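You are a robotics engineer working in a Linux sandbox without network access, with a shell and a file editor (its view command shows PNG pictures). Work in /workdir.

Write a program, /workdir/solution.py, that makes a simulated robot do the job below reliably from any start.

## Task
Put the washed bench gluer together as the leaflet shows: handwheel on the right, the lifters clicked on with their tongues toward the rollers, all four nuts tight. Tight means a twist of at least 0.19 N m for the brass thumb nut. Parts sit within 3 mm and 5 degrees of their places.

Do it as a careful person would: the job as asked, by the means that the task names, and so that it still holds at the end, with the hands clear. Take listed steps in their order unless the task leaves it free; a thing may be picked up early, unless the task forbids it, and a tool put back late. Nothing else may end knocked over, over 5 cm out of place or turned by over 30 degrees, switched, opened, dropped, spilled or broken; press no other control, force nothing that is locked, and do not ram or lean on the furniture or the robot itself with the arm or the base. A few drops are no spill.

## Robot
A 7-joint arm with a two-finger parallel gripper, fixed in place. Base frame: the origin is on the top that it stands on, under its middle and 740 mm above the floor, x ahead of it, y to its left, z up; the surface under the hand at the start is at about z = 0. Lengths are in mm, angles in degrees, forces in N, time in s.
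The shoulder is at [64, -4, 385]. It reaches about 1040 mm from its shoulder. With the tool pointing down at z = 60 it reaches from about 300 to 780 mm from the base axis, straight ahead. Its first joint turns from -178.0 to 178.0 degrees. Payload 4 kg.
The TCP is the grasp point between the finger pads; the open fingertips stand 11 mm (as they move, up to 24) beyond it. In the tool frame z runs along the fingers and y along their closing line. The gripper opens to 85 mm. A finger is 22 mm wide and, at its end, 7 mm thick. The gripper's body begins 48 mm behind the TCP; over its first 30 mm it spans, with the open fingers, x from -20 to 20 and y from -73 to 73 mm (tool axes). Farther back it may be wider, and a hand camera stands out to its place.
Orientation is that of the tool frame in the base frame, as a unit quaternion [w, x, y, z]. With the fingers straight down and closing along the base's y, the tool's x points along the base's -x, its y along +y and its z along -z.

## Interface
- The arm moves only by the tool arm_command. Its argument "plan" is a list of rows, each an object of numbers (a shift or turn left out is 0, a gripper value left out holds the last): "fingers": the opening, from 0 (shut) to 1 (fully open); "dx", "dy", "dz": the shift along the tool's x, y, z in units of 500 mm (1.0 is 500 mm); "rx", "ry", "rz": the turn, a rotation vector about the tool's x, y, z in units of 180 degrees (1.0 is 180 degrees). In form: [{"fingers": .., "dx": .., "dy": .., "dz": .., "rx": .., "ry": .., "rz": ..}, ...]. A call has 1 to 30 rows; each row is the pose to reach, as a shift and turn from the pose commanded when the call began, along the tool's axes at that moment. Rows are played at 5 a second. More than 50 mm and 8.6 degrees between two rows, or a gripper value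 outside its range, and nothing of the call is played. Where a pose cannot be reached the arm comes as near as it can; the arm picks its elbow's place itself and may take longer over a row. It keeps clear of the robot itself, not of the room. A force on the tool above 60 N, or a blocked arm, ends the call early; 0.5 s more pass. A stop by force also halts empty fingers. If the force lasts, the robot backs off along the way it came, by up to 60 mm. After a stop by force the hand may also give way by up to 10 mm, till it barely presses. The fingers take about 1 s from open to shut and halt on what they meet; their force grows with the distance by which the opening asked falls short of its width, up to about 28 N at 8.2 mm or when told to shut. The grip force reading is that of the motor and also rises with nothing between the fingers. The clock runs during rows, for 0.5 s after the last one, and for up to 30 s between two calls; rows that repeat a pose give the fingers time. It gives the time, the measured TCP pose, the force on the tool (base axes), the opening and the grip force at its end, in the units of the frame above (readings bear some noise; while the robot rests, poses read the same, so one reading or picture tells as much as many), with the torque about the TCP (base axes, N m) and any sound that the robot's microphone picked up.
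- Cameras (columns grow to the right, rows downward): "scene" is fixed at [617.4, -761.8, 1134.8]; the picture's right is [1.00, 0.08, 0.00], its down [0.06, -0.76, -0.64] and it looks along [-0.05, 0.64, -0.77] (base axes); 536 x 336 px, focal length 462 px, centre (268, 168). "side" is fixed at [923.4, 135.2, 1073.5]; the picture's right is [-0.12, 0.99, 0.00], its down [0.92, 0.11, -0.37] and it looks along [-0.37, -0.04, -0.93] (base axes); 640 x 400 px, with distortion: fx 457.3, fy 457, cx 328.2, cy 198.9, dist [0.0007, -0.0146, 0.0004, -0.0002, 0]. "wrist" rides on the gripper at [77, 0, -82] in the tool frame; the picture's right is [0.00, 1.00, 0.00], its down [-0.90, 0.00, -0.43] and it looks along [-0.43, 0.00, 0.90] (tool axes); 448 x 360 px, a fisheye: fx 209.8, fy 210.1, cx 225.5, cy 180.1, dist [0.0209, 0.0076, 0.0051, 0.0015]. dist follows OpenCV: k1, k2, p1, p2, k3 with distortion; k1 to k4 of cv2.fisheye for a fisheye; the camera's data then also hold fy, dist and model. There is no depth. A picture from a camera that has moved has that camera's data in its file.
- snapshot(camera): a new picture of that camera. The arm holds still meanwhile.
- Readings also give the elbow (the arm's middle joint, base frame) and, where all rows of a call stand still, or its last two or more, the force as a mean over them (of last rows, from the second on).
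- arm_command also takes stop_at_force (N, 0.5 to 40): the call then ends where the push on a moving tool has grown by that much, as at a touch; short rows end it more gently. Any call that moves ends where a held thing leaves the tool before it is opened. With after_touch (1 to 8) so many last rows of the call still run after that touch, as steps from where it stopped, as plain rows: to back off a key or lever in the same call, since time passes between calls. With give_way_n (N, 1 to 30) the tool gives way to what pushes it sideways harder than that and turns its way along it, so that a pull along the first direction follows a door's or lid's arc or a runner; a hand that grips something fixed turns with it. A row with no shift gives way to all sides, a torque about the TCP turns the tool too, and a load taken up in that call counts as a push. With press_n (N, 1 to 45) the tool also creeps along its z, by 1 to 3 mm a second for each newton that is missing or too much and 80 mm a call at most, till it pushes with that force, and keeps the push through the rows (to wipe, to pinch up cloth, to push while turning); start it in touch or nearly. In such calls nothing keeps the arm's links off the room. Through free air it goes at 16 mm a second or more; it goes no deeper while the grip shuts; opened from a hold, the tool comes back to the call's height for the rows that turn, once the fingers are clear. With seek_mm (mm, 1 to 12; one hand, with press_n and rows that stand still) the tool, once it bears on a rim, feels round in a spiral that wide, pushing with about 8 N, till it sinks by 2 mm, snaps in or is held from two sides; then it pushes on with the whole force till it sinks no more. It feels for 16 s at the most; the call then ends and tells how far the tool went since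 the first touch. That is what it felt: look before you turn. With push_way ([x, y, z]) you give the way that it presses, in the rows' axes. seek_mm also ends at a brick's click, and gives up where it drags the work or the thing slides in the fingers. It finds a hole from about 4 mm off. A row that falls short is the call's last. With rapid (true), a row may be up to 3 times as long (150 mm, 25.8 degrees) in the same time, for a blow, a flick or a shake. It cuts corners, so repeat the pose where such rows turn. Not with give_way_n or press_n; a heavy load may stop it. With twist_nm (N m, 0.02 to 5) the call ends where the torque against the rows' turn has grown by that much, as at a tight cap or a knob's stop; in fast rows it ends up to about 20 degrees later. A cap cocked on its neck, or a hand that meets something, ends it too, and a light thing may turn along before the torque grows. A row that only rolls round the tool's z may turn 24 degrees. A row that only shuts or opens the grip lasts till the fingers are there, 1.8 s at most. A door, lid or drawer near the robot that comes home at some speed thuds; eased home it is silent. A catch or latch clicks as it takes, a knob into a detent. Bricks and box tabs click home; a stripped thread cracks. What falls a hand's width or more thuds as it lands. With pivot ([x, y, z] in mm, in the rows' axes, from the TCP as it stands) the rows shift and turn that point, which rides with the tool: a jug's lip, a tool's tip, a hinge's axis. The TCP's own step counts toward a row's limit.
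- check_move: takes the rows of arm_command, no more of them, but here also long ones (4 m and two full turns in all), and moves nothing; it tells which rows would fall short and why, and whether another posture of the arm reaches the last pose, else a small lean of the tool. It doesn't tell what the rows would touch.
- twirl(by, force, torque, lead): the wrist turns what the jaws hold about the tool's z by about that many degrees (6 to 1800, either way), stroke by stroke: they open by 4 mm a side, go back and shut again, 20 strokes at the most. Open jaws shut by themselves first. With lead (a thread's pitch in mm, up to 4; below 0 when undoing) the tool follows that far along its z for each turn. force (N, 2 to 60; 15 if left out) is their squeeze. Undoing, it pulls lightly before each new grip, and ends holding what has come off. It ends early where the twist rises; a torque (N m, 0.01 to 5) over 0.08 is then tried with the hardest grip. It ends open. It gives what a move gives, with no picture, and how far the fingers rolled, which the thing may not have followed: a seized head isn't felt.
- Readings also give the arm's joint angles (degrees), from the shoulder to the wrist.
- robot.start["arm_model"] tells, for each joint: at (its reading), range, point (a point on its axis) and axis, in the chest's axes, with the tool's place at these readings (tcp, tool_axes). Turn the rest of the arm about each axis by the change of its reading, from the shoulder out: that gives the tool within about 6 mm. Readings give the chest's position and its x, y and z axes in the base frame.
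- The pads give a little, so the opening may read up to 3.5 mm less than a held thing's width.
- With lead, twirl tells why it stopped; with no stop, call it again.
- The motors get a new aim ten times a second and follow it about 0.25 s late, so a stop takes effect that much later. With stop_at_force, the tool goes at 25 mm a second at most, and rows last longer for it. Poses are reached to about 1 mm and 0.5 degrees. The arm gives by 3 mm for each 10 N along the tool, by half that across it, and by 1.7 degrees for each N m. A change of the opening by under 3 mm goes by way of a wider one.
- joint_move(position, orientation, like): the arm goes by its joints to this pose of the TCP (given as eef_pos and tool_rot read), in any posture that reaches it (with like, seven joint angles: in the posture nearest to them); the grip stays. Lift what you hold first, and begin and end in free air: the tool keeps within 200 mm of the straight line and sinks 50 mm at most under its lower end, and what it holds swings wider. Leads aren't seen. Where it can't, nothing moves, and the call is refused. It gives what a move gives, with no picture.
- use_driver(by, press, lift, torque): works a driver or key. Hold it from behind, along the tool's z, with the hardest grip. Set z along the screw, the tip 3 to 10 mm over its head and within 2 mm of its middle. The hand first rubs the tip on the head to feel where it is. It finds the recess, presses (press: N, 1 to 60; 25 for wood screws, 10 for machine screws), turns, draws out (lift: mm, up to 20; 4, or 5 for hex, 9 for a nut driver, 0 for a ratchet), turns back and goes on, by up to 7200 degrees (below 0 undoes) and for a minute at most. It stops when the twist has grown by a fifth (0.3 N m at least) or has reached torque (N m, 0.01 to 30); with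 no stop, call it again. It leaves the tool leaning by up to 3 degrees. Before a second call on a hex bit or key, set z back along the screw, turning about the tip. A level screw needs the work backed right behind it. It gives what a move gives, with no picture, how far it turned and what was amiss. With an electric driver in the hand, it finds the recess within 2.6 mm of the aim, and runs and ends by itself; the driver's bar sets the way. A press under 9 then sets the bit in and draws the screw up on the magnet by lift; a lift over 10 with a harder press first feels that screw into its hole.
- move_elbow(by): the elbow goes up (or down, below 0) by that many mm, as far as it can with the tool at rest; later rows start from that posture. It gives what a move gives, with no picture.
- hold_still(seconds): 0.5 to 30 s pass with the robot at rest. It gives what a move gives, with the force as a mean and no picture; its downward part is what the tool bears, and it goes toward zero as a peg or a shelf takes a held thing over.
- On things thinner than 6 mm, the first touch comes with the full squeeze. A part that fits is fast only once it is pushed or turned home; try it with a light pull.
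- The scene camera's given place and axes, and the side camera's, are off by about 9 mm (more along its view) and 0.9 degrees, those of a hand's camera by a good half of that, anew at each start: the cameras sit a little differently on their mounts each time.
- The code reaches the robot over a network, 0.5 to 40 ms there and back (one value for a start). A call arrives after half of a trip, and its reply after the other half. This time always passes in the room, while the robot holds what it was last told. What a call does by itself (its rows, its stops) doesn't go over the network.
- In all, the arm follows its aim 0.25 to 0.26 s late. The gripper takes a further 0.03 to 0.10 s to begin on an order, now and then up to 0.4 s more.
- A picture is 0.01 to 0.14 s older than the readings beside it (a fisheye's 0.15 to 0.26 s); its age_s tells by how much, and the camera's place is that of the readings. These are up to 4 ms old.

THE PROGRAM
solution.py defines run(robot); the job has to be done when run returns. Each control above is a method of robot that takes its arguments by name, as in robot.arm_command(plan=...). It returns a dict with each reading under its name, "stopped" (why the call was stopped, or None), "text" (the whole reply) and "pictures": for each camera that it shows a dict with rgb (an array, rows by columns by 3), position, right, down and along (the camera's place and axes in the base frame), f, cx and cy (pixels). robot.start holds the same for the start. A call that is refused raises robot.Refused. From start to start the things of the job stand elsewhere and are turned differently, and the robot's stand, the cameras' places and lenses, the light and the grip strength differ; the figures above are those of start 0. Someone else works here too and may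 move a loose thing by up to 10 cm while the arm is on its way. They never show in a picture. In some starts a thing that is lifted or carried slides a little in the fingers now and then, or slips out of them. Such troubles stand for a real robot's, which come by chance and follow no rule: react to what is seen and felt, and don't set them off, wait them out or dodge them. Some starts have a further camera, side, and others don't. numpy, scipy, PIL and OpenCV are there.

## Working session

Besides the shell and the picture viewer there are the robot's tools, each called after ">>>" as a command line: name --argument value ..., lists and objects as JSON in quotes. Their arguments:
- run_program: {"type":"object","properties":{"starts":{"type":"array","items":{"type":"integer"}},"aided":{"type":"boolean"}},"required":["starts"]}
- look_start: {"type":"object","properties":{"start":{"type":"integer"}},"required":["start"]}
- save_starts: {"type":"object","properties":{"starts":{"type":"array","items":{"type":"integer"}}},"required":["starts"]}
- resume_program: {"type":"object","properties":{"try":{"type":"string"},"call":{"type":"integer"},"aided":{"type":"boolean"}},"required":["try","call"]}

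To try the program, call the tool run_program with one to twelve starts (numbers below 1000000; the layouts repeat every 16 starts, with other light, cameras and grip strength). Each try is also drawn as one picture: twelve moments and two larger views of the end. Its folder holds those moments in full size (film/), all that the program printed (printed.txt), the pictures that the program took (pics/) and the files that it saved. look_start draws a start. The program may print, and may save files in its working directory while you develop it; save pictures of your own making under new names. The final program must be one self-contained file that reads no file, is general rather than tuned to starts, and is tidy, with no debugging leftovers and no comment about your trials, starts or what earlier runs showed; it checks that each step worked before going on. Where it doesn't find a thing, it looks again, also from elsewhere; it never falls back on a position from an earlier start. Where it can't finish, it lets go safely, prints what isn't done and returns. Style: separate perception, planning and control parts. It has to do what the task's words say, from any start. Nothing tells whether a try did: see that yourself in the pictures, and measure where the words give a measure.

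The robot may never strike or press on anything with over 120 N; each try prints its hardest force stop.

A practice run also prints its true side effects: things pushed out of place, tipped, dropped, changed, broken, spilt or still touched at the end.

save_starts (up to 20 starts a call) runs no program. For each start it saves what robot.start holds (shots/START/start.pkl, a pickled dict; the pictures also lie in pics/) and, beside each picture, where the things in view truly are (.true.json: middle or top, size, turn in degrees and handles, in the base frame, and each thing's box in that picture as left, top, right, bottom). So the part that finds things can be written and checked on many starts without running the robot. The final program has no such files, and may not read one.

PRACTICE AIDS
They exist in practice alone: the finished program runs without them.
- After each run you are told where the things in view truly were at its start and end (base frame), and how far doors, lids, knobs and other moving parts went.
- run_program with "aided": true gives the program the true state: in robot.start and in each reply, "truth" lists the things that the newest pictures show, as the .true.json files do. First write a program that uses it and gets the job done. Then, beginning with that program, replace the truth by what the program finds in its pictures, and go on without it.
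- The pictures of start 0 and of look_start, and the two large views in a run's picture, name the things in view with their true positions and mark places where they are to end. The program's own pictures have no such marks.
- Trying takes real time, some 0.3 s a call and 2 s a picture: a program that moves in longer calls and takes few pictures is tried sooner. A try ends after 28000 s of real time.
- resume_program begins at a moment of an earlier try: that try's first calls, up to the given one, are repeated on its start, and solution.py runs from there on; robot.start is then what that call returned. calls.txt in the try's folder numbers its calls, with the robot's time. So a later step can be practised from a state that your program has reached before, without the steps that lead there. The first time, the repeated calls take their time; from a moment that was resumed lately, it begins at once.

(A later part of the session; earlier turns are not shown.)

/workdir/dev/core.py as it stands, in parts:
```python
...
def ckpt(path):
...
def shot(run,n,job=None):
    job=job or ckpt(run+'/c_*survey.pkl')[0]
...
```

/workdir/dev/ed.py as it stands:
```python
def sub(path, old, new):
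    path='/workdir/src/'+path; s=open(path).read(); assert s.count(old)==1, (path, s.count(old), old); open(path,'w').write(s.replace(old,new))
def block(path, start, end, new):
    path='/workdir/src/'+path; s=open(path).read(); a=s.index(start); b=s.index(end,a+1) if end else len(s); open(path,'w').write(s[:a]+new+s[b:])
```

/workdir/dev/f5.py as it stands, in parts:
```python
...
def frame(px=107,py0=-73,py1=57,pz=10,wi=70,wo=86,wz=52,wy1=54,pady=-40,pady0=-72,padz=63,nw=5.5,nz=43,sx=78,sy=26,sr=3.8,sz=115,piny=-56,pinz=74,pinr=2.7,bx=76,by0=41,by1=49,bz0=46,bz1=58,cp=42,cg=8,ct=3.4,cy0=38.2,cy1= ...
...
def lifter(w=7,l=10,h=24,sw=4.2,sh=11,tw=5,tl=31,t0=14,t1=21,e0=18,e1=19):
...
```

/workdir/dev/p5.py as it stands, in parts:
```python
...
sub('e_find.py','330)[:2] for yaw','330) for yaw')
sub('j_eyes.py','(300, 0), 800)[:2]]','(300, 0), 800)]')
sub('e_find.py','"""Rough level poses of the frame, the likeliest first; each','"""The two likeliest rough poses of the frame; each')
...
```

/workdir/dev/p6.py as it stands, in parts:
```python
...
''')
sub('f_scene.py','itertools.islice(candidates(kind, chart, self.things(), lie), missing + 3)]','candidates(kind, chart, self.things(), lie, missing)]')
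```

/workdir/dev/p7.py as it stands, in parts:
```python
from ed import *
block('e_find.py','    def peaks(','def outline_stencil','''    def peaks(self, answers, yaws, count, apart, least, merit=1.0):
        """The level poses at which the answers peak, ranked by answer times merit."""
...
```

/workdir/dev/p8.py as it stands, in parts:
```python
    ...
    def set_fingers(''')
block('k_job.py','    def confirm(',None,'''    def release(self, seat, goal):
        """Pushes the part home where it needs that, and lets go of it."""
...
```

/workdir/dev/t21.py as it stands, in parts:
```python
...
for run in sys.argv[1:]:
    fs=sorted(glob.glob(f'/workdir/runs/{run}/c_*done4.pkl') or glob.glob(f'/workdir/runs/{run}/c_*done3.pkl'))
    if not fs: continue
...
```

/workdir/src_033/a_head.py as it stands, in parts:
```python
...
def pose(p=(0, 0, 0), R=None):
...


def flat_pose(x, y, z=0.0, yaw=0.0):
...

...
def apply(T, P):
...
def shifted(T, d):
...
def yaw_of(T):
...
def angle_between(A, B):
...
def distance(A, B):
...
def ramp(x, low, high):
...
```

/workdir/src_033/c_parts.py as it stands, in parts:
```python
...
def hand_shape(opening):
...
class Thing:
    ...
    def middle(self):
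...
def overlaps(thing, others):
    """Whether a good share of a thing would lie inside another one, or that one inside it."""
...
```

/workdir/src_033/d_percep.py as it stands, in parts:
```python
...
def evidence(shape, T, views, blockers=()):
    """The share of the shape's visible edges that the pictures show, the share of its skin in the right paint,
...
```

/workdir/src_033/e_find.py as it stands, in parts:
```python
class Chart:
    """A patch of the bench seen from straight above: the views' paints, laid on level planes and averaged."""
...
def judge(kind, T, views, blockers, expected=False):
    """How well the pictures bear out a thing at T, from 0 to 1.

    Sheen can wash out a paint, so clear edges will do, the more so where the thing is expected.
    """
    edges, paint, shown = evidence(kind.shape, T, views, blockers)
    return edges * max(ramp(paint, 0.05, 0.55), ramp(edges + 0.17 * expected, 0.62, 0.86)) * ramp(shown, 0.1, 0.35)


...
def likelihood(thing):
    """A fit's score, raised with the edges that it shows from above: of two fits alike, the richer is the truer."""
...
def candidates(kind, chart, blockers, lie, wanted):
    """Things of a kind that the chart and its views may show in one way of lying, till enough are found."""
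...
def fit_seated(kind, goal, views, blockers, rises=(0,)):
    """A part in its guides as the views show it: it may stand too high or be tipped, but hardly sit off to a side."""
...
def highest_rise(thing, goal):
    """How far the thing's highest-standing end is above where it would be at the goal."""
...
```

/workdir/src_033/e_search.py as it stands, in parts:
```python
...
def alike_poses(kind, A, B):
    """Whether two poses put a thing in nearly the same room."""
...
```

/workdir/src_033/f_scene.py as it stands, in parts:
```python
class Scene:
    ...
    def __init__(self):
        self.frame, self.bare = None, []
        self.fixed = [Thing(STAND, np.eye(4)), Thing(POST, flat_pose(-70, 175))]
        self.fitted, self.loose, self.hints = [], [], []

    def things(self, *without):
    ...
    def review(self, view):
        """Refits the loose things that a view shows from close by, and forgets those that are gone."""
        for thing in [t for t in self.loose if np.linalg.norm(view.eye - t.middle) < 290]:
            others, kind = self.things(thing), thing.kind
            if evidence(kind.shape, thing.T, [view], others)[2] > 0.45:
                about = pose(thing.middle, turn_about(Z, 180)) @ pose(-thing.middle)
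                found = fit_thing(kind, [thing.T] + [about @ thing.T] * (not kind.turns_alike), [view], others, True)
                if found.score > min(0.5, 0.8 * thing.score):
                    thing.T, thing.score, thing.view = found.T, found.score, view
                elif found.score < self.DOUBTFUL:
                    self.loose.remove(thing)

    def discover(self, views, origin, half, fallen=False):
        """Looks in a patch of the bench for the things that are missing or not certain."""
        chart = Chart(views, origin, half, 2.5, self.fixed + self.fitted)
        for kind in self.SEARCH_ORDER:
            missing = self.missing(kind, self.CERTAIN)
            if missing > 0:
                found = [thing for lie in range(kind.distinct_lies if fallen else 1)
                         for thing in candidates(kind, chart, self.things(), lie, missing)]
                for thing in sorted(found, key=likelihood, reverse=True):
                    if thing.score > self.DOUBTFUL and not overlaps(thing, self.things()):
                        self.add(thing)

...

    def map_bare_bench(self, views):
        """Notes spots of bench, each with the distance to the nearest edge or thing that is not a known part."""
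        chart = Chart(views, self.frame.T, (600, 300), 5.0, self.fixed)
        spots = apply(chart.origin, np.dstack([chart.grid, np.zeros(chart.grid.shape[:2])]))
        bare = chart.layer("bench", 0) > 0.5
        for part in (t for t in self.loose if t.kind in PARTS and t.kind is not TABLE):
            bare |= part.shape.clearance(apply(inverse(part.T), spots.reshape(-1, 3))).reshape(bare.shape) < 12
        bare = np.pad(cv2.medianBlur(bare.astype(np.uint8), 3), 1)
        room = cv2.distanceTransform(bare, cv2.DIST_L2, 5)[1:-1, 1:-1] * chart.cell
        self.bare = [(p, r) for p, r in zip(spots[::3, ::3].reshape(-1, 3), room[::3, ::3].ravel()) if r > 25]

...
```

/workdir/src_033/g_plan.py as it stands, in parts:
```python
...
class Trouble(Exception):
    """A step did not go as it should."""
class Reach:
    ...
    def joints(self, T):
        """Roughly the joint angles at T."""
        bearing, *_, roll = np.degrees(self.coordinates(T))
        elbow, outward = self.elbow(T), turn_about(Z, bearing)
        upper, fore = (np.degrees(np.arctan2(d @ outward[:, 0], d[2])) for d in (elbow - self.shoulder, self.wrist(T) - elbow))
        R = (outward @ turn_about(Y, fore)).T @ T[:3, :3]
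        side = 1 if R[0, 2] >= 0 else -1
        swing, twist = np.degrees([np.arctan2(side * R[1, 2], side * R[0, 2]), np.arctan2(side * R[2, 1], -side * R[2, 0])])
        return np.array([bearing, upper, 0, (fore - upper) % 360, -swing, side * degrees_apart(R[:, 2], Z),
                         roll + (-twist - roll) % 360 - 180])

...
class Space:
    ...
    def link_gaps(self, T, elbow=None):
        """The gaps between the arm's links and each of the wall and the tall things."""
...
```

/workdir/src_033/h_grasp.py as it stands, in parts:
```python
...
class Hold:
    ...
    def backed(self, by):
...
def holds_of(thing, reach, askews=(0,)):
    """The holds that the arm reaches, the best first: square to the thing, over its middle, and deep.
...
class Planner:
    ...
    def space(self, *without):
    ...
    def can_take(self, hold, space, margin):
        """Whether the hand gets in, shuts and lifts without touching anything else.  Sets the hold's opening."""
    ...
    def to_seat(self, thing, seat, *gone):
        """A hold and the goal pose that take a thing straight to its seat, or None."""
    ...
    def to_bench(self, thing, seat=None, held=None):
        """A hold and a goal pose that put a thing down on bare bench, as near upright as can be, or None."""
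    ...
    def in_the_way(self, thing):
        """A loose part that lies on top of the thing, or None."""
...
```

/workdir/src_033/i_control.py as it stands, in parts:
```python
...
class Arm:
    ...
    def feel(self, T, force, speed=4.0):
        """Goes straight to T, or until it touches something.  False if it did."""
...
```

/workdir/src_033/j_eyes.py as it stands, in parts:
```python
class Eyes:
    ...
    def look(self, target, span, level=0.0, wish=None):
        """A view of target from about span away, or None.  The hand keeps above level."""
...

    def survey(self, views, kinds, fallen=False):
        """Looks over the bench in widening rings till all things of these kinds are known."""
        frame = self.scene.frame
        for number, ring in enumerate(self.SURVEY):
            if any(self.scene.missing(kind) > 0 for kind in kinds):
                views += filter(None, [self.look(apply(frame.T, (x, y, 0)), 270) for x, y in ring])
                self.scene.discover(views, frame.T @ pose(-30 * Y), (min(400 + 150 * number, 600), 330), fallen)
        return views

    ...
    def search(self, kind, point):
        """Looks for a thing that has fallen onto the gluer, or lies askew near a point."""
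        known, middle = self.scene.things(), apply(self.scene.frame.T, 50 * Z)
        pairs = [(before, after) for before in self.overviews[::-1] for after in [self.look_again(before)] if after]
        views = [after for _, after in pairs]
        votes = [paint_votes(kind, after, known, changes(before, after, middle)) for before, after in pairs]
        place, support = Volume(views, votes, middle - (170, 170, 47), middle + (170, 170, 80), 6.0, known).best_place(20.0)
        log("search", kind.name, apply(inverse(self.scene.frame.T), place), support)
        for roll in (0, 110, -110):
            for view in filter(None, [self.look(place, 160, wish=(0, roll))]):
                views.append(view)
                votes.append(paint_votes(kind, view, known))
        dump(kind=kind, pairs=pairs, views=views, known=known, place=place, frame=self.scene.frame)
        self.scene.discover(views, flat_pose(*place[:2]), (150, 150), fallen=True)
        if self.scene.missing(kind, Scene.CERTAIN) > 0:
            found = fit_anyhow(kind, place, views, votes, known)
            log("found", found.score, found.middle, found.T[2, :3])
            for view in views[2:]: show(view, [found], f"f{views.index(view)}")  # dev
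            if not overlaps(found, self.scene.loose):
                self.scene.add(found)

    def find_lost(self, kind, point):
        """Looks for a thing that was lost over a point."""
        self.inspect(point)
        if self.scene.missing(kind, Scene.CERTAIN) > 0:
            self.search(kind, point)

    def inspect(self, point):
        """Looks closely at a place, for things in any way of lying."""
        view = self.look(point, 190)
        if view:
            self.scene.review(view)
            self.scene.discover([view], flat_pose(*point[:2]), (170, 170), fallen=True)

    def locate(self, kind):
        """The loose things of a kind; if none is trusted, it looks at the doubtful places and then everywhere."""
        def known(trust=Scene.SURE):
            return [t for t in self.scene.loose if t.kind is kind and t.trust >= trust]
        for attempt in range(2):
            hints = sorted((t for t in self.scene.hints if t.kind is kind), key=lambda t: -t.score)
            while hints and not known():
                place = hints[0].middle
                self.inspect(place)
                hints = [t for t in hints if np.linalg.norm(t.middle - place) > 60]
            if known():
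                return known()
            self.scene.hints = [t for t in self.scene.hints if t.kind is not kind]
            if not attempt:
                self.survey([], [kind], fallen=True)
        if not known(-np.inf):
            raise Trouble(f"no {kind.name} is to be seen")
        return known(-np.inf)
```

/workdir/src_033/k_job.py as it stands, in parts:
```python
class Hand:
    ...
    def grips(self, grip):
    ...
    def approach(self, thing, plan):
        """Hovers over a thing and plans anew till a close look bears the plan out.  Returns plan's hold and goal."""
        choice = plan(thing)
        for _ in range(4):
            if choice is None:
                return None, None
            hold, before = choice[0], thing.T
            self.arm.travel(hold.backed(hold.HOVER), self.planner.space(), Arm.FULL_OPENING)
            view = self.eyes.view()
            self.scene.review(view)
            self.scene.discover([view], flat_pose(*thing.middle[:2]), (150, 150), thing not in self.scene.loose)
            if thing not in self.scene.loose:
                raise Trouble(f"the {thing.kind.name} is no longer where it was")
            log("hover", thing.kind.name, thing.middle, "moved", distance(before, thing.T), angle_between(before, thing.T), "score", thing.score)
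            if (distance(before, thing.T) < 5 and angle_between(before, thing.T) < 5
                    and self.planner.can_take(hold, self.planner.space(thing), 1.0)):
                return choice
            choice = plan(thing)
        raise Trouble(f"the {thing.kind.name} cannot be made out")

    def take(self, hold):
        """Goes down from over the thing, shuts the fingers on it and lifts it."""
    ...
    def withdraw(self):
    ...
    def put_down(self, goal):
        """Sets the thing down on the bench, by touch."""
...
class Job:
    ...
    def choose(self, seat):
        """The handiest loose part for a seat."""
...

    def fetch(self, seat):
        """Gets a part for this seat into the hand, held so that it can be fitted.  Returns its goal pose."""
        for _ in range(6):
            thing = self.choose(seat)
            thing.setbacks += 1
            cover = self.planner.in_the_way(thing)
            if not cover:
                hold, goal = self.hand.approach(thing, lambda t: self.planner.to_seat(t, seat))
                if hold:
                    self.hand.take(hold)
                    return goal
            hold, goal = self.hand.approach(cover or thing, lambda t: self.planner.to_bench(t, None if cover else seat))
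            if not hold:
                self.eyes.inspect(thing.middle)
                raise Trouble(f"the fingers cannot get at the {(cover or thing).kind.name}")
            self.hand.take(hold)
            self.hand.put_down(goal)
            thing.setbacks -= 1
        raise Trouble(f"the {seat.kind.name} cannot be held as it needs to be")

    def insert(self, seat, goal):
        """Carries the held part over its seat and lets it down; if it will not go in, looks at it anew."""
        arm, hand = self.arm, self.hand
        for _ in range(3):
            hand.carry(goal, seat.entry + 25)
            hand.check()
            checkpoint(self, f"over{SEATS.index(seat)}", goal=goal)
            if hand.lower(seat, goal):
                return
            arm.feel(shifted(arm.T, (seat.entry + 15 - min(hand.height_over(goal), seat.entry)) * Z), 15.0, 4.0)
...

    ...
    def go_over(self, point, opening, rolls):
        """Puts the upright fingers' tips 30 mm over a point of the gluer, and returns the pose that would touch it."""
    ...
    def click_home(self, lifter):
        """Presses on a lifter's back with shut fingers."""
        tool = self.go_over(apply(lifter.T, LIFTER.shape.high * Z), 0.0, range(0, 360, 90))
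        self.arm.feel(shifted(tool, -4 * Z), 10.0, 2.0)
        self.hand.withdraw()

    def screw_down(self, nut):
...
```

View /workdir/v/a.png

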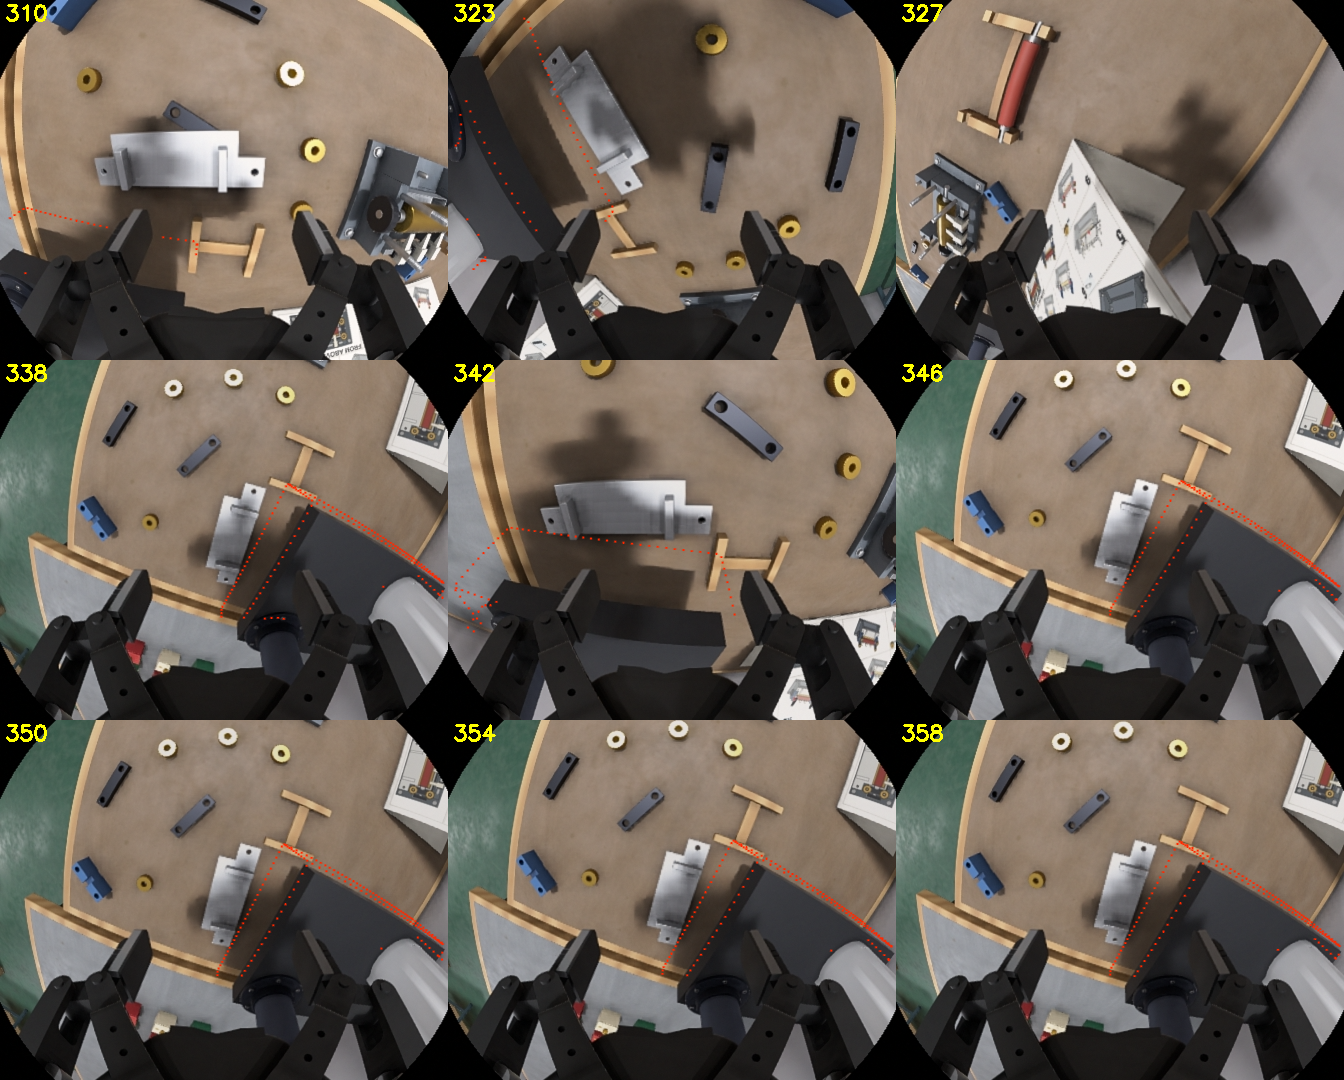

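```bash
cd /workdir && sed -n '/\[280\]/,/\[305\]/p' runs/033_start29/log.txt | cut -c1-260 | grep -v elbow; cd dev; cat > t29.py <<'E'
from core import *
import collections
run='033_start29'
job=ckpt(run+'/c_*done4.pkl')[0]; sc=job.scene
sc.loose=[t for t in sc.loose if t.kind is not TABLE]
v=shot(run,342,job); sc.review(v); sc.discover([v],flat_pose(18,270),(150,150))
t=[t for t in sc.loose if t.kind is TABLE][0]; print(t.middle,yaw_of(t.T),t.score)
print([(x.kind.name,x.middle) for x in sc.loose])
pl=job.planner; space=pl.space(t)
H=holds_of(t,pl.reach); print(len(H))
c=collections.Counter()
for h in H:
    T=h.tool; w=h.grip.width
    gaps={x.kind.name:gap(hand_shape(w),T,x,4.0) for x in space.things}; gaps['bench']=apply(T,hand_shape(w).corners)[:,2].min(); lg=space.link_gaps(T); gaps['link']=lg.min()
    bad=tuple(k for k,g in gaps.items() if g<1.2)
    c[(TABLE.grips.index(h.grip),bad,pl.can_take(h,space,1.2))]+=1
for k,n in sorted(c.items()): print(k,n)
t0=time.time(); print(pl.to_seat(t,SEATS[5]),time.time()-t0)
r=pl.to_bench(t,SEATS[5]); print(r,time.time()-t0)
print(v.shot['last']['joint angles'], v.shot['last']['elbow'], v.shot['last']['eef_pos'])
E
python t29.py
```

```text
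   [280] arm_comm 12 {'stop_at_force': 5.0} t=406.7 p=[373.1, 261.7, 89.2] f=[-1.9, -0.7, -1.3] m=[0.06, 0.07, 0.0] w=13.9 q7=52 heard: snap | stopped in row 11: TOUCHong as the tool got
[280] down [0.02 0.13 0.4 ] ['snap']
   [281] arm_comm 3 {} t=408.0 p=[374.0, 261.8, 90.1] f=[-0.5, 0.0, -0.6] m=[-0.02, -0.03, -0.02] w=19.3 q7=52 heard: pop
[286] confirm 0.92 rise 2.22 1.41
   [289] arm_comm 18 {'stop_at_force': 10.0} t=421.3 p=[372.7, 264.8, 95.9] f=[0.7, -0.3, 0.8] m=[0.0, 0.02, -0.01] w=0.0 q7=51 heard: snap | stopped in row 18: TOUCHong as the tool got
[292] CHECKPOINT done4
[305] hover feed table [ 93.8  325.38  17.56] moved 7.95 6.78 score 0.8
[ 18.6  269.88   9.37] 7.9902870824786065 0.8282688444541529
[('feed roller', array([715.75, 242.81,  23.99])), ('roller rest', array([712.57, 279.86,  13.92])), ('feed table rest', array([159.72, 221.49,   5.78])), ('bearing block', array([514.19, 206.94,  16.84])), ('thumb nut', array([231.91, 357.22,   6.  ])), ('thumb nut', array([191.47, 424.67,   6.01])), ('thumb nut', array([239.97, 285.75,   5.99])), ('top strap', array([122.92, 486.85,   6.03])), ('top strap', array([115.13, 359.14,   5.98])), ('bearing block', array([-26.01, 483.61,  16.95])), ('thumb nut', array([ -3.48, 396.66,   5.99])), ('feed table', array([ 18.6 , 269.88,   9.37]))]
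148
(0, ("robot's stand",), False) 2
(0, ("robot's stand", 'bench'), False) 13
(0, ("robot's stand", 'bench', 'link'), False) 8
(0, ("robot's stand", 'link'), False) 2
(0, ("robot's stand", "robot's post", 'bench', 'link'), False) 13
(0, ("robot's stand", "robot's post", 'link'), False) 2
(2, ('link',), False) 36
(2, ("robot's post", 'link'), False) 6
(2, ("robot's stand", "robot's post", 'link'), False) 12
(3, (), False) 4
(3, (), True) 47
(3, ("robot's stand",), False) 3
(<core.Hold object at 0x7fd304a5d7d0>, array([[ -1.  ,   0.  ,   0.  , 414.96],
       [ -0.  ,  -1.  ,   0.  , 366.07],
       [  0.  ,   0.  ,   1.  ,  63.02],
       [  0.  ,   0.  ,   0.  ,   1.  ]])) 0.3127152919769287
(<core.Hold object at 0x7fd304a5c6d0>, array([[ -0.87,  -0.5 ,   0.  , 261.25],
       [  0.5 ,  -0.87,   0.  , 464.59],
       [  0.  ,   0.  ,   1.  ,   0.  ],
       [  0.  ,   0.  ,   0.  ,   1.  ]])) 1.7581958770751953
[83.0, 38.6, -8.5, 129.2, 16.4, 23.1, -7.7] [99.3, 257.9, 714.1] [68.6, 275.6, 104.0]
```

```bash
cd /workdir/dev; cat > t29.py <<'E'
from core import *
run='033_start29'
job=ckpt(run+'/c_*done4.pkl')[0]; sc=job.scene; pl=job.planner
def st(n): print(n,[(x.kind.name,x.middle.round(),round(x.score,2),x.setbacks,x.T[2,2].round(1)) for x in sc.loose if x.score<0.8 or x.kind is TABLE],'HINTS',[(x.kind.name,x.middle.round(),round(x.score,2)) for x in sc.hints if x.kind is TABLE])
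st(0)
t=[t for t in sc.loose if t.kind is TABLE][0]; t.setbacks=1
for n in (305,310):
    v=shot(run,n,job); sc.review(v); sc.discover([v],flat_pose(*t.middle[:2]),(150,150)); st(n)
v=shot(run,323,job); sc.review(v); sc.discover([v],flat_pose(*t.middle[:2]),(170,170),True); st(323)
p=[t for t in sc.loose if t.kind is TABLE and t.middle[0]>600]
if p: p[0].setbacks+=1
v=shot(run,327,job); sc.review(v); sc.discover([v],flat_pose(664,49),(170,170),True); st(327)
v=shot(run,338,job); sc.review(v); sc.discover([v],flat_pose(18,270),(170,170),True); st(338)
t=[t for t in sc.loose if t.kind is TABLE and t.middle[0]<100][0]; t.setbacks+=1
v=shot(run,342,job); sc.review(v); sc.discover([v],flat_pose(18,270),(150,150)); st(342)
print(pl.in_the_way(t), pl.to_seat(t,SEATS[5]) is not None)
E
python t29.py; sed -n '/\[327\]/,/\[354\]/p' ../runs/033_start29/log.txt | cut -c1-220
```

```text
0 [('feed table', array([101., 327.,  21.]), np.float64(0.68), 0, np.float64(1.0)), ('feed table', array([664.,  49.,  21.]), np.float64(0.61), 0, np.float64(1.0))] HINTS [('feed table', array([600., 478.,   9.]), np.float64(0.42)), ('feed table', array([612., 486.,  21.]), np.float64(0.36))]
305 [('feed table', array([ 94., 325.,  18.]), np.float64(0.8), 1, np.float64(1.0)), ('feed table', array([664.,  49.,  21.]), np.float64(0.61), 0, np.float64(1.0))] HINTS [('feed table', array([600., 478.,   9.]), np.float64(0.42)), ('feed table', array([612., 486.,  21.]), np.float64(0.36))]
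310 [('feed table', array([ 94., 325.,  18.]), np.float64(0.86), 1, np.float64(1.0)), ('feed table rest', array([160., 226.,   6.]), np.float64(0.74), 0, np.float64(1.0)), ('feed table', array([664.,  49.,  21.]), np.float64(0.61), 0, np.float64(1.0))] HINTS [('feed table', array([600., 478.,   9.]), np.float64(0.42)), ('feed table', array([612., 486.,  21.]), np.float64(0.36))]
323 [('feed table rest', array([160., 221.,   6.]), np.float64(0.77), 0, np.float64(1.0)), ('feed table', array([664.,  49.,  21.]), np.float64(0.61), 0, np.float64(1.0))] HINTS [('feed table', array([600., 478.,   9.]), np.float64(0.42)), ('feed table', array([612., 486.,  21.]), np.float64(0.36)), ('feed table', array([ 23., 281.,  21.]), np.float64(0.43)), ('feed table', array([ 13., 279.,   9.]), np.float64(0.36))]
327 [('feed table rest', array([160., 221.,   6.]), np.float64(0.77), 0, np.float64(1.0)), ('feed table', array([664.,  49.,  21.]), np.float64(0.61), 1, np.float64(1.0))] HINTS [('feed table', array([600., 478.,   9.]), np.float64(0.42)), ('feed table', array([612., 486.,  21.]), np.float64(0.36)), ('feed table', array([ 23., 281.,  21.]), np.float64(0.43)), ('feed table', array([ 13., 279.,   9.]), np.float64(0.36))]
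338 [('feed table rest', array([160., 221.,   6.]), np.float64(0.77), 0, np.float64(1.0)), ('feed table', array([664.,  49.,  21.]), np.float64(0.61), 1, np.float64(1.0)), ('feed table', array([ 19., 270.,   9.]), np.float64(0.92), 0, np.float64(1.0))] HINTS [('feed table', array([600., 478.,   9.]), np.float64(0.42)), ('feed table', array([612., 486.,  21.]), np.float64(0.36)), ('feed table', array([ 23., 281.,  21.]), np.float64(0.43)), ('feed table', array([ 13., 279.,   9.]), np.float64(0.36)), ('feed table', array([ 21., 271.,   9.]), np.float64(0.61))]
342 [('feed table rest', array([160., 221.,   6.]), np.float64(0.75), 0, np.float64(1.0)), ('feed table', array([664.,  49.,  21.]), np.float64(0.61), 1, np.float64(1.0)), ('thumb nut', array([ -3., 397.,   6.]), np.float64(0.78), 0, np.float64(1.0)), ('feed table', array([ 19., 270.,   9.]), np.float64(0.83), 1, np.float64(1.0))] HINTS [('feed table', array([600., 478.,   9.]), np.float64(0.42)), ('feed table', array([612., 486.,  21.]), np.float64(0.36)), ('feed table', array([ 23., 281.,  21.]), np.float64(0.43)), ('feed table', array([ 13., 279.,   9.]), np.float64(0.36)), ('feed table', array([ 21., 271.,   9.]), np.float64(0.61))]
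None True
[327] TROUBLE the fingers cannot get at the feed table
[329] elbow 29 44 miss 9.6 off 72.59 room [162.67  48.76 203.03] q [ 81.  32.  30. 109. -21.  45. -15.]
[331] elbow 3 15 miss 1.69 off 66.77 room [157.33  32.98 209.55] q [ 86.  28.  28. 113. -20.  43. -22.]
[333] elbow 3 12 miss 1.89 off 23.51 room [144.42  47.01 215.16] q [ 82.  24.  12. 117.  -8.  39. -40.]
[335] elbow 3 9 miss 14.09 off 6.27 room [137.14  44.84 218.12] q [ 82.  22.   6. 122.  -4.  37. -51.]
[336] elbow 6 6 miss 6.9 off 3.96 room [126.22  33.13 222.45] q [ 88.  18.   1. 129.  -0.  33. -65.]
[340] elbow 20 20 miss 2.81 off 33.0 room [182.52  41.01 191.74] q [ 83.  39.  -8. 129.  16.  23.  -8.]
[342] hover feed table [ 18.61 269.87   9.34] moved 0.31 0.18 score 0.83
[344] elbow 14 14 miss 30.21 off 20.38 room [128.74  45.22 220.68] q [ 82.  19.  -7. 131.   5.  30. -70.]
[346] TROUBLE the fingers cannot get at the feed table
[348] elbow 1 1 miss 3.62 off 19.22 room [125.57  46.14 221.59] q [ 82.  18.  -7. 130.   5.  32. -70.]
[350] TROUBLE the fingers cannot get at the feed table
[352] elbow 1 1 miss 2.4 off 18.93 room [127.46  44.26 221.52] q [ 82.  19.  -7. 131.   4.  30. -69.]
[354] TROUBLE the fingers cannot get at the feed table
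```

```bash
cd /workdir; diff -r src src_033 && echo same; cd dev; cat >> t29.py <<'E'
print('----')
v=shot(run,342,job)
print(v.tool)
for h in holds_of(t,pl.reach):
    if distance(h.backed(70),v.tool)<12 and angle_between(h.tool,v.tool)<3: print(TABLE.grips.index(h.grip),h.cost,distance(h.backed(70),v.tool),angle_between(h.tool,v.tool),pl.can_take(h,pl.space(t),1.0),pl.can_take(h,pl.space(t),3.0))
h,g=pl.to_seat(t,SEATS[5]); print(h.backed(70), h.cost)
for x in sc.things(t):
    print(x.kind.name, x.middle, gap(t.shape,t.T,x,30))
E
python t29.py | sed -n '/----/,$p'
```

```text
same
----
[[ -0.14   0.99   0.02  68.44]
 [  0.98   0.14  -0.17 275.79]
 [ -0.17  -0.    -0.99 104.18]
 [  0.     0.     0.     1.  ]]
3 7.250895793353344 10.083153941551883 0.41061521414012875 True True
3 7.750895793353344 9.810904369753226 0.41061521414012875 True True
3 8.210895793353345 3.660878136594346 0.41061521414012875 True True
3 8.250895793353344 9.764102400930241 0.41061521414012875 True True
3 8.710895793353345 2.8259299132151017 0.41061521414012875 True True
3 9.210895793353345 2.658896578999092 0.41061521414012875 True True
[[ -0.14   0.99   0.02  66.11]
 [  0.98   0.14  -0.17 277.  ]
 [ -0.17  -0.    -0.98 101.63]
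 [  0.     0.     0.     1.  ]] 8.210895793353345
robot's stand [  0.  50. 220.] 2.6875171521657535
robot's post [-70. 175. 501.] 30
frame [415.02 318.02  57.52] 30
leaflet [475.73  21.84 124.24] 30
glue trough [415.04 310.07  24.42] 30
glue roller [415.04 310.07  48.02] 30
sheet lifter [415.08 275.57  60.02] 30
sheet lifter [457.08 275.62  60.02] 30
sheet lifter [373.08 275.51  60.02] 30
feed roller [715.75 242.81  23.99] 30
roller rest [712.57 279.86  13.92] 30
feed table rest [159.79 221.42   5.69] 7.840044318727127
bearing block [514.19 206.94  16.84] 30
thumb nut [231.96 357.26   5.96] 30
thumb nut [191.78 424.95   5.97] 30
thumb nut [239.97 285.75   5.99] 30
top strap [123.09 487.25   6.02] 30
top strap [115.13 359.14   5.96] 30
feed table [664.03  49.43  21.42] 30
bearing block [-26.01 483.61  16.95] 30
thumb nut [ -3.49 396.66   5.94] 30
```

```bash
cd /workdir/dev; sed -i 's/flat_pose(18,270),(170,170),True/flat_pose(*max(sc.hints[2:],key=lambda h:h.score*(h.kind is TABLE)).middle[:2]),(170,170),True/; s/flat_pose(18,270),(150,150)/flat_pose(*t.middle[:2]),(150,150)/' t29.py; python t29.py | grep -E "^(338|342|None|<)" | cut -c1-700
```

```text
338 [('feed table rest', array([160., 221.,   6.]), np.float64(0.77), 0, np.float64(1.0)), ('feed table', array([664.,  49.,  21.]), np.float64(0.61), 1, np.float64(1.0)), ('feed table', array([ 19., 270.,   9.]), np.float64(0.92), 0, np.float64(1.0))] HINTS [('feed table', array([600., 478.,   9.]), np.float64(0.42)), ('feed table', array([612., 486.,  21.]), np.float64(0.36)), ('feed table', array([ 23., 281.,  21.]), np.float64(0.43)), ('feed table', array([ 13., 279.,   9.]), np.float64(0.36)), ('feed table', array([ 21., 271.,   9.]), np.float64(0.61))]
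342 [('feed table rest', array([160., 221.,   6.]), np.float64(0.75), 0, np.float64(1.0)), ('feed table', array([664.,  49.,  21.]), np.float64(0.61), 1, np.float64(1.0)), ('thumb nut', array([ -3., 397.,   6.]), np.float64(0.78), 0, np.float64(1.0)), ('feed table', array([ 19., 270.,   9.]), np.float64(0.83), 1, np.float64(1.0)), ('feed table', array([ 25., 274.,  17.]), np.float64(0.59), 0, np.float64(1.0))] HINTS [('feed table', array([600., 478.,   9.]), np.float64(0.42)), ('feed table', array([612., 486.,  21.]), np.float64(0.36)), ('feed table', array([ 23., 281.,  21.]), np.float64(0.43)), ('feed table', array([ 13., 279.,   9.]), np.float64(0.36)), ('feed table', array([ 21., 271.,  
<core.Thing object at 0x7f400bd378d0> FalseTraceback (most recent call last):
  File "/workdir/dev/t29.py", line 22, in <module>
    h,g=pl.to_seat(t,SEATS[5]); print(h.backed(70), h.cost)
    ^^^
TypeError: cannot unpack non-iterable NoneType object
```

```bash
cd /workdir/dev && cat > /tmp/p.py <<'E'
import sys; sys.path.insert(0,'/workdir/dev')
from ed import *
block('f_scene.py','    def discover(self','    def map_bare_bench','''    def discover(self, views, origin, half, fallen=()):
        """Looks in a patch of the bench for the things that are missing or not certain.

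        fallen: the kinds that are sought in every way of lying, not just upright.
        """
        chart = Chart(views, origin, half, 2.5, self.fixed + self.fitted)
        for kind in self.SEARCH_ORDER:
            missing = self.missing(kind, self.CERTAIN)
            if missing > 0:
                certain = self.things(*[t for t in self.loose if t.trust < self.CERTAIN])
                found = [thing for lie in range(kind.distinct_lies if kind in fallen else 1)
                         for thing in candidates(kind, chart, certain, lie, missing)]
                for thing in sorted(found, key=self.plausibility, reverse=True):
                    if thing.score > self.DOUBTFUL and not overlaps(thing, certain):
                        self.add(thing)

    def plausibility(self, thing):
        """Things stand upright as a rule, unless one of their kind has been dropped."""
        return likelihood(thing) * (1.0 if thing.T[2, 2] > 0.5 or thing.kind in self.dropped else 0.8)

    def outdoes(self, thing, rival):
        if thing.kind is rival.kind:
            return self.plausibility(thing) > self.plausibility(rival)
        return thing.score > max(self.CERTAIN, rival.score + 0.1)

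    def add(self, thing):
        """Notes a sighting.  It replaces worse ones at its place; what is doubtful or one too many is kept as a hint."""
        rivals = [t for t in self.loose if overlaps(thing, [t])]
        if not all(self.outdoes(thing, t) for t in rivals):
            return
        for rival in rivals:
            if rival.kind is thing.kind:
                rival.T, rival.score = thing.T, thing.score
                thing = rival
            self.loose.remove(rival)
        (self.loose if thing.score > self.SURE or rivals else self.hints).append(thing)
        alike = sorted((t for t in self.loose if t.kind is thing.kind), key=lambda t: -t.trust)
        for extra in alike[thing.kind.count - sum(t.kind is thing.kind for t in self.fitted):]:
            if extra.score < self.CERTAIN:
                self.loose.remove(extra)
                self.hints.append(extra)

''')
sub('f_scene.py','        self.fitted, self.loose, self.hints = [], [], []\n','        self.fitted, self.loose, self.hints, self.dropped = [], [], [], set()\n')
sub('f_scene.py','thing.T, thing.score, thing.view = found.T, found.score, view','thing.T, thing.score = found.T, found.score')
sub('j_eyes.py','def survey(self, views, kinds, fallen=False):','def survey(self, views, kinds, fallen=()):')
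sub('j_eyes.py','(150, 150), fallen=True)','(150, 150), [kind])')
sub('j_eyes.py','''            if not overlaps(found, self.scene.loose):
                self.scene.add(found)''','''            self.scene.add(found)''')
sub('j_eyes.py','''        """Looks for a thing that was lost over a point."""
''','''        """Looks for a thing that was lost over a point."""
        self.scene.dropped.add(kind)
''')
sub('j_eyes.py','(170, 170), fallen=True)','(170, 170), PARTS)')
sub('j_eyes.py','self.survey([], [kind], fallen=True)','self.survey([], [kind], [kind])')
sub('k_job.py','''            self.scene.discover([view], flat_pose(*thing.middle[:2]), (150, 150), thing not in self.scene.loose)
''','''            settled = thing in self.scene.loose and thing.T[2, 2] > 0.5 and not thing.setbacks
            self.scene.discover([view], flat_pose(*thing.middle[:2]), (150, 150), () if settled else [thing.kind])
''')
block('k_job.py','    def fetch(self, seat):','    def insert(self','''    def fetch(self, seat):
        """Gets a part for this seat into the hand, held so that it can be fitted.  Returns its goal pose."""
        for _ in range(6):
            thing = self.choose(seat)
            cover = self.planner.in_the_way(thing)
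            try:
                hold, goal = (None, None) if cover else self.hand.approach(thing, lambda t: self.planner.to_seat(t, seat))
                if hold:
                    self.hand.take(hold)
                    return goal
                self.shift(cover or thing, None if cover else seat)
            except Trouble:
                thing.setbacks += 1
                raise
        raise Trouble(f"the {seat.kind.name} cannot be held as it needs to be")

    def shift(self, thing, seat):
        """Moves a thing to bare bench: out of the way, or to be taken anew from there for its seat."""
        hold, goal = self.hand.approach(thing, lambda t: self.planner.to_bench(t, seat))
        if not hold:
            self.eyes.inspect(thing)
            raise Trouble(f"the fingers cannot get at the {thing.kind.name}")
        self.hand.take(hold)
        self.hand.put_down(goal)

''')
E
python /tmp/p.py; cd ..; grep -n "inspect\|setbacks" src/*.py
```

```text
src/c_parts.py:192:        self.shape, self.setbacks, self.missed_from = kind.shape, 0, []
src/c_parts.py:196:        return self.score - 0.2 * self.setbacks
src/j_eyes.py:121:        self.inspect(point)
src/j_eyes.py:125:    def inspect(self, point):
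src/j_eyes.py:140:                self.inspect(place)
src/k_job.py:36:            settled = thing in self.scene.loose and thing.T[2, 2] > 0.5 and not thing.setbacks
src/k_job.py:66:        self.eyes.inspect(thing.middle)
src/k_job.py:85:                self.eyes.inspect(thing.middle)
src/k_job.py:182:            return t.setbacks, self.planner.in_the_way(t) is not None, t.score < Scene.CERTAIN, distance(t.T, self.goal_of(seat))
src/k_job.py:197:                thing.setbacks += 1
src/k_job.py:205:            self.eyes.inspect(thing)
```

```bash
cd /workdir/dev && cat > /tmp/p.py <<'E'
import sys; sys.path.insert(0,'/workdir/dev')
from ed import *
sub('k_job.py','self.eyes.inspect(thing)\n','self.eyes.inspect(thing.middle)\n')
sub('f_scene.py','''                    self.loose.remove(thing)

''','''                    self.loose.remove(thing)
                else:
                    thing.score = min(thing.score, self.SURE + 0.05)

''')
sub('f_scene.py','''                rival.T, rival.score = thing.T, thing.score
''','''                rival.setbacks *= alike_poses(thing.kind, rival.T, thing.T)
                rival.T, rival.score = thing.T, thing.score
''')
sub('e_find.py','* ramp(shown, 0.1, 0.35)','* ramp(shown, 0.1, 0.35 if expected else 0.55)')
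sub('k_job.py','''        """Presses on a lifter's back with shut fingers."""
        tool = self.go_over(apply(lifter.T, LIFTER.shape.high * Z), 0.0, range(0, 360, 90))
        self.arm.feel(shifted(tool, -4 * Z), 10.0, 2.0)
        self.hand.withdraw()
''','''        """Presses on a lifter's back with shut fingers till it clicks."""
        for force in (10.0, 18.0):
            tool = self.go_over(apply(lifter.T, LIFTER.shape.high * Z), 0.0, range(0, 360, 90))
            self.arm.feel(shifted(tool, -7 * Z), force, 2.0)
            self.hand.withdraw()
            if self.arm.clicked:
                return
        self.flaws.append("a sheet lifter was not heard to click")
''')
E
python /tmp/p.py; cd ..; grep -h "heard" runs/03[0-3]*/log.txt | grep -oE "heard: [a-z ,]+" | sort | uniq -c; for r in runs/033_*; do echo $r; grep -E "heard: .*(snap|pop)|confirm|CHECKPOINT done[1-4]$" $r/log.txt | sed -n '/done1$/,/done4$/p' | sed -E 's/ t=.*heard/ heard/' | cut -c1-100; done
```

```text
      7 heard: pop
      2 heard: snap
     43 heard: snap 
      1 heard: thud
      2 heard: thud 
      1 heard: thud, thud 
runs/033_start23
[134] CHECKPOINT done1
   [173] arm_comm 3 {'press_n': 9.0, 'push_way': [-0.0010814949418621505, 0.0026127798318185407, 0.9
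[179] confirm 0.92 rise 1.25 0.43
[180] CHECKPOINT done2
   [216] arm_comm 12 {'stop_at_force': 5.0} heard: snap | stopped in row 11: TOUCHong as the tool go
[222] confirm 0.93 rise 0.42 0.52
[223] CHECKPOINT done3
   [264] arm_comm 3 {'press_n': 9.0, 'push_way': [0.002612775834620079, 0.001078668922549574, 0.9999
[270] confirm 0.87 rise 1.5 1.28
[271] CHECKPOINT done4
runs/033_start25
[162] CHECKPOINT done1
   [203] arm_comm 3 {'press_n': 9.0, 'push_way': [-0.001414420082764581, -0.004243260248293743, 0.99
[209] confirm 0.88 rise 1.06 0.67
[210] CHECKPOINT done2
   [251] arm_comm 3 {'press_n': 9.0, 'push_way': [0.01979999959991919, -2.800565714274235e-05, 0.999
[257] confirm 0.87 rise 0.03 0.18
[258] CHECKPOINT done3
   [297] arm_comm 12 {'stop_at_force': 5.0} heard: snap | stopped in row 11: TOUCHong as the tool go
[303] confirm 0.89 rise 1.16 1.95
[304] CHECKPOINT done4
runs/033_start29
[152] CHECKPOINT done1
   [191] arm_comm 11 {'stop_at_force': 5.0} heard: snap | stopped in row 10: TOUCHong as the tool go
[197] confirm 0.9 rise 0.81 0.71
[198] CHECKPOINT done2
   [238] arm_comm 3 {'press_n': 9.0, 'push_way': [0.0028288486545963794, -0.0, 0.9999959987996401], 
[244] confirm 0.91 rise 0.83 0.77
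[245] CHECKPOINT done3
   [280] arm_comm 12 {'stop_at_force': 5.0} heard: snap | stopped in row 11: TOUCHong as the tool go
   [281] arm_comm 3 {} heard: pop
[286] confirm 0.92 rise 2.22 1.41
   [289] arm_comm 18 {'stop_at_force': 10.0} heard: snap | stopped in row 18: TOUCHong as the tool g
[292] CHECKPOINT done4
runs/033_start30
[167] CHECKPOINT done1
   [204] arm_comm 12 {'stop_at_force': 5.0} heard: snap | stopped in row 12: TOUCHong as the tool go
[210] confirm 0.91 rise 0.4 0.28
[211] CHECKPOINT done2
   [246] arm_comm 11 {'stop_at_force': 5.0} heard: snap | stopped in row 11: TOUCHong as the tool go
[252] confirm 0.9 rise 0.1 0.54
[253] CHECKPOINT done3
   [289] arm_comm 11 {'stop_at_force': 5.0} heard: snap | stopped in row 11: TOUCHong as the tool go
[295] confirm 0.89 rise 0.79 0.4
[296] CHECKPOINT done4
runs/033_start35
runs/033_start37
[144] CHECKPOINT done1
   [187] arm_comm 11 {'stop_at_force': 5.0} heard: snap | stopped in row 11: TOUCHong as the tool go
[193] confirm 0.9 rise 0.23 0.67
[194] CHECKPOINT done2
   [237] arm_comm 11 {'stop_at_force': 5.0} heard: snap | stopped in row 11: TOUCHong as the tool go
[243] confirm 0.91 rise 0.26 0.58
[244] CHECKPOINT done3
   [295] arm_comm 12 {'stop_at_force': 5.0} heard: snap | stopped in row 12: TOUCHong as the tool go
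[301] confirm 0.94 rise 0.38 0.34
[302] CHECKPOINT done4
```

```bash
cd /workdir; grep -B3 -A3 "heard: pop" runs/03[0-2]*/log.txt | grep -E "heard|DROP|TROUBLE" | sed -E 's/ t=.*heard/ heard/' | cut -c1-150; for s in 23 25 30 37; do echo $s; grep final runs/033_start$s/log.txt | awk '{printf "%s %s %s; ", $4,$5,$6}'; echo; done
```

```text
runs/030_start9/log.txt:   [264] arm_comm 7 {'stop_at_force': 15.0} heard: pop
runs/030_start9/log.txt-   [274] arm_comm 3 {'press_n': 9.0, 'push_way': [0.005657652034394044, 0.0028288260171970224, 0.9999799941582944], 'seek_mm':
runs/030_start9/log.txt:   [275] arm_comm 7 {'stop_at_force': 15.0} heard: pop
runs/030_start9/log.txt-   [285] arm_comm 3 {'press_n': 9.0, 'push_way': [0.0028288486545963794, -0.0, 0.9999959987996401], 'seek_mm': 3.0} heard: sna
runs/030_start9/log.txt:   [286] arm_comm 7 {'stop_at_force': 15.0} heard: pop
runs/030_start9/log.txt-[286] TROUBLE the sheet lifter will not go onto its seat
runs/030_start9/log.txt-   [324] arm_comm 3 {'press_n': 9.0, 'push_way': [-0.10452434639770952, -0.002973147634987121, 0.9945178839031866], 'seek_mm':
runs/030_start9/log.txt:   [325] arm_comm 6 {'stop_at_force': 15.0} heard: pop
runs/030_start9/log.txt-   [335] arm_comm 3 {'press_n': 9.0, 'push_way': [-0.1045285570801471, -0.0028250961373012737, 0.9945178729346987], 'seek_mm':
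runs/030_start9/log.txt:   [336] arm_comm 6 {'stop_at_force': 15.0} heard: pop
runs/030_start9/log.txt-   [346] arm_comm 3 {'press_n': 9.0, 'push_way': [-0.10024120558829583, -0.0014828048592834125, 0.9949620605791731], 'seek_mm'
runs/030_start9/log.txt:   [347] arm_comm 6 {'stop_at_force': 15.0} heard: pop
runs/030_start9/log.txt-[347] TROUBLE the sheet lifter will not go onto its seat
23
lifter 0.89 0.87; lifter 0.83 0.91; lifter 0.92 0.82; table 0.88 0.52; roller 0.77 1.7; strap 0.76 2.24; nut 0.91 0.46; nut 0.84 1.14; nut 0.88 0.11; nut 0.88 0.83; 
25
lifter 0.91 0.48; lifter 0.87 0.66; lifter 0.78 0.71; table 0.78 0.57; roller 0.79 0.97; strap 0.68 1.91; strap 0.83 1.56; nut 0.83 0.54; nut 0.88 0.65; nut 0.87 0.53; nut 0.76 0.89; 
30
lifter 0.89 0.36; lifter 0.8 0.9; lifter 0.84 0.64; table 0.82 -0.14; roller 0.76 4.16; strap 0.54 2.0; strap 0.8 0.35; nut 0.87 -0.47; nut 0.89 -0.04; nut 0.88 -0.03; nut 0.82 0.16; 
37
lifter 0.86 0.24; lifter 0.85 0.59; lifter 0.9 0.22; table 0.9 0.08; roller 0.84 1.5; strap 0.92 1.81; nut 0.81 0.28; nut 0.9 0.49; nut 0.89 -0.34; nut 0.82 0.38; 
```

```bash
cd /workdir/dev && cat > /tmp/p.py <<'E'
import sys; sys.path.insert(0,'/workdir/dev')
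from ed import *
block('k_job.py','    def look_over(self):','    def stand_clear','''    def looks_displaced(self, part, views):
        others = self.scene.things(part)
        if evidence(part.shape, part.T, views, others)[2] < 0.5:
            return False
        found = fit_seated(part.kind, part.T, views, others)
        log("final", part.kind.name, found.score, highest_rise(found, part.T))
        return found.score < 0.35 or abs(highest_rise(found, part.T)) > 4.0

    def look_over(self):
        """Checks that the parts in sight are all still in their places; where in doubt, from further sides."""
        target, views, doubted = apply(self.scene.frame.T, 70 * Z), [], self.scene.fitted
        for rolls in ((60, -60), (-130, 0, 130)):
            if doubted:
                views += filter(None, [self.eyes.look(target, 220, wish=(0, roll)) for roll in rolls])
                doubted = [part for part in doubted if self.looks_displaced(part, views)]
        self.flaws += [f"a {part.kind.name} does not look in place" for part in doubted]

''')
E
python /tmp/p.py; cd ..; ls runs/*/c_*survey.pkl | awk -F'[/_]' '{print $2, $3}' | awk '{s=substr($2,6); l=s%16; a[l]=a[l]" "$1"_"$2} END {for (l in a) print l, a[l]}' | sort -n; cat dev/t23.py
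```

```text
0  013_start0 023_start0 032_start16
1  015_start1 032_start17
2  025_start2 029_start2 032_start18
3  023_start3 025_start3 032_start19 033_start35
4  032_start20
5  023_start5 032_start21 033_start37
6  025_start6 029_start6
7  030_start7 033_start23
8  029_start8
9  030_start9 033_start25
10  030_start10
11  030_start11
12  030_start12
13  030_start13 033_start29
14  025_start14 029_start14 033_start30
15  023_start15
from core import *
# wrist angles vs readings; regrasp chains
job,_=ckpt('030_start7/c_*done13.pkl'); R=job.arm.reach
for n in ():
    s=pickle.load(open(f'/workdir/runs/030_start7/s_{n:04d}.pkl','rb'))['last']; w,x,y,z=s['tool_rot']; T=pose(s['eef_pos'],Rotation.from_quat([x,y,z,w]).as_matrix())
    print(np.round(s['joint angles']),R.joints(T).round())
for run in sys.argv[1:]:
    job,_=ckpt(run+'/c_*survey.pkl'); sc,pl=job.scene,job.planner
    for t in sc.things(): t.missed_from=[]
    for seat in [SEATS[int(i)] for i in os.environ.get("S","2,6,9,11").split(",")]:
        kind=seat.kind; t0=[t for t in sc.loose if t.kind is kind][0]
        for li,lie in enumerate(kind.lies[1:]):
            t1=time.time(); t=Thing(kind,flat_pose(*t0.middle[:2],0,yaw_of(t0.T))@lie); sc.loose.remove(t0); sc.loose.append(t); chain=[]
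            for _ in range(5):
                if pl.to_seat(t,seat): chain.append('SEAT'); break
                c=pl.to_bench(t,seat)
                if not c: chain.append('NONE'); break
                h,g=c; chain.append(f'{h.grip.width:.0f}:{degrees_apart(h.tool[:3,2],-Z):.0f}>{degrees_apart((h.eased(g)@inverse(h.in_hand))[:3,2],-Z):.0f}{g[2,:3].round()+0}'); t.T=g
            print(run,kind.name,lie[2,:3].round()+0,*chain,round(time.time()-t1),flush=True); sc.loose.remove(t); sc.loose.append(t0)
```

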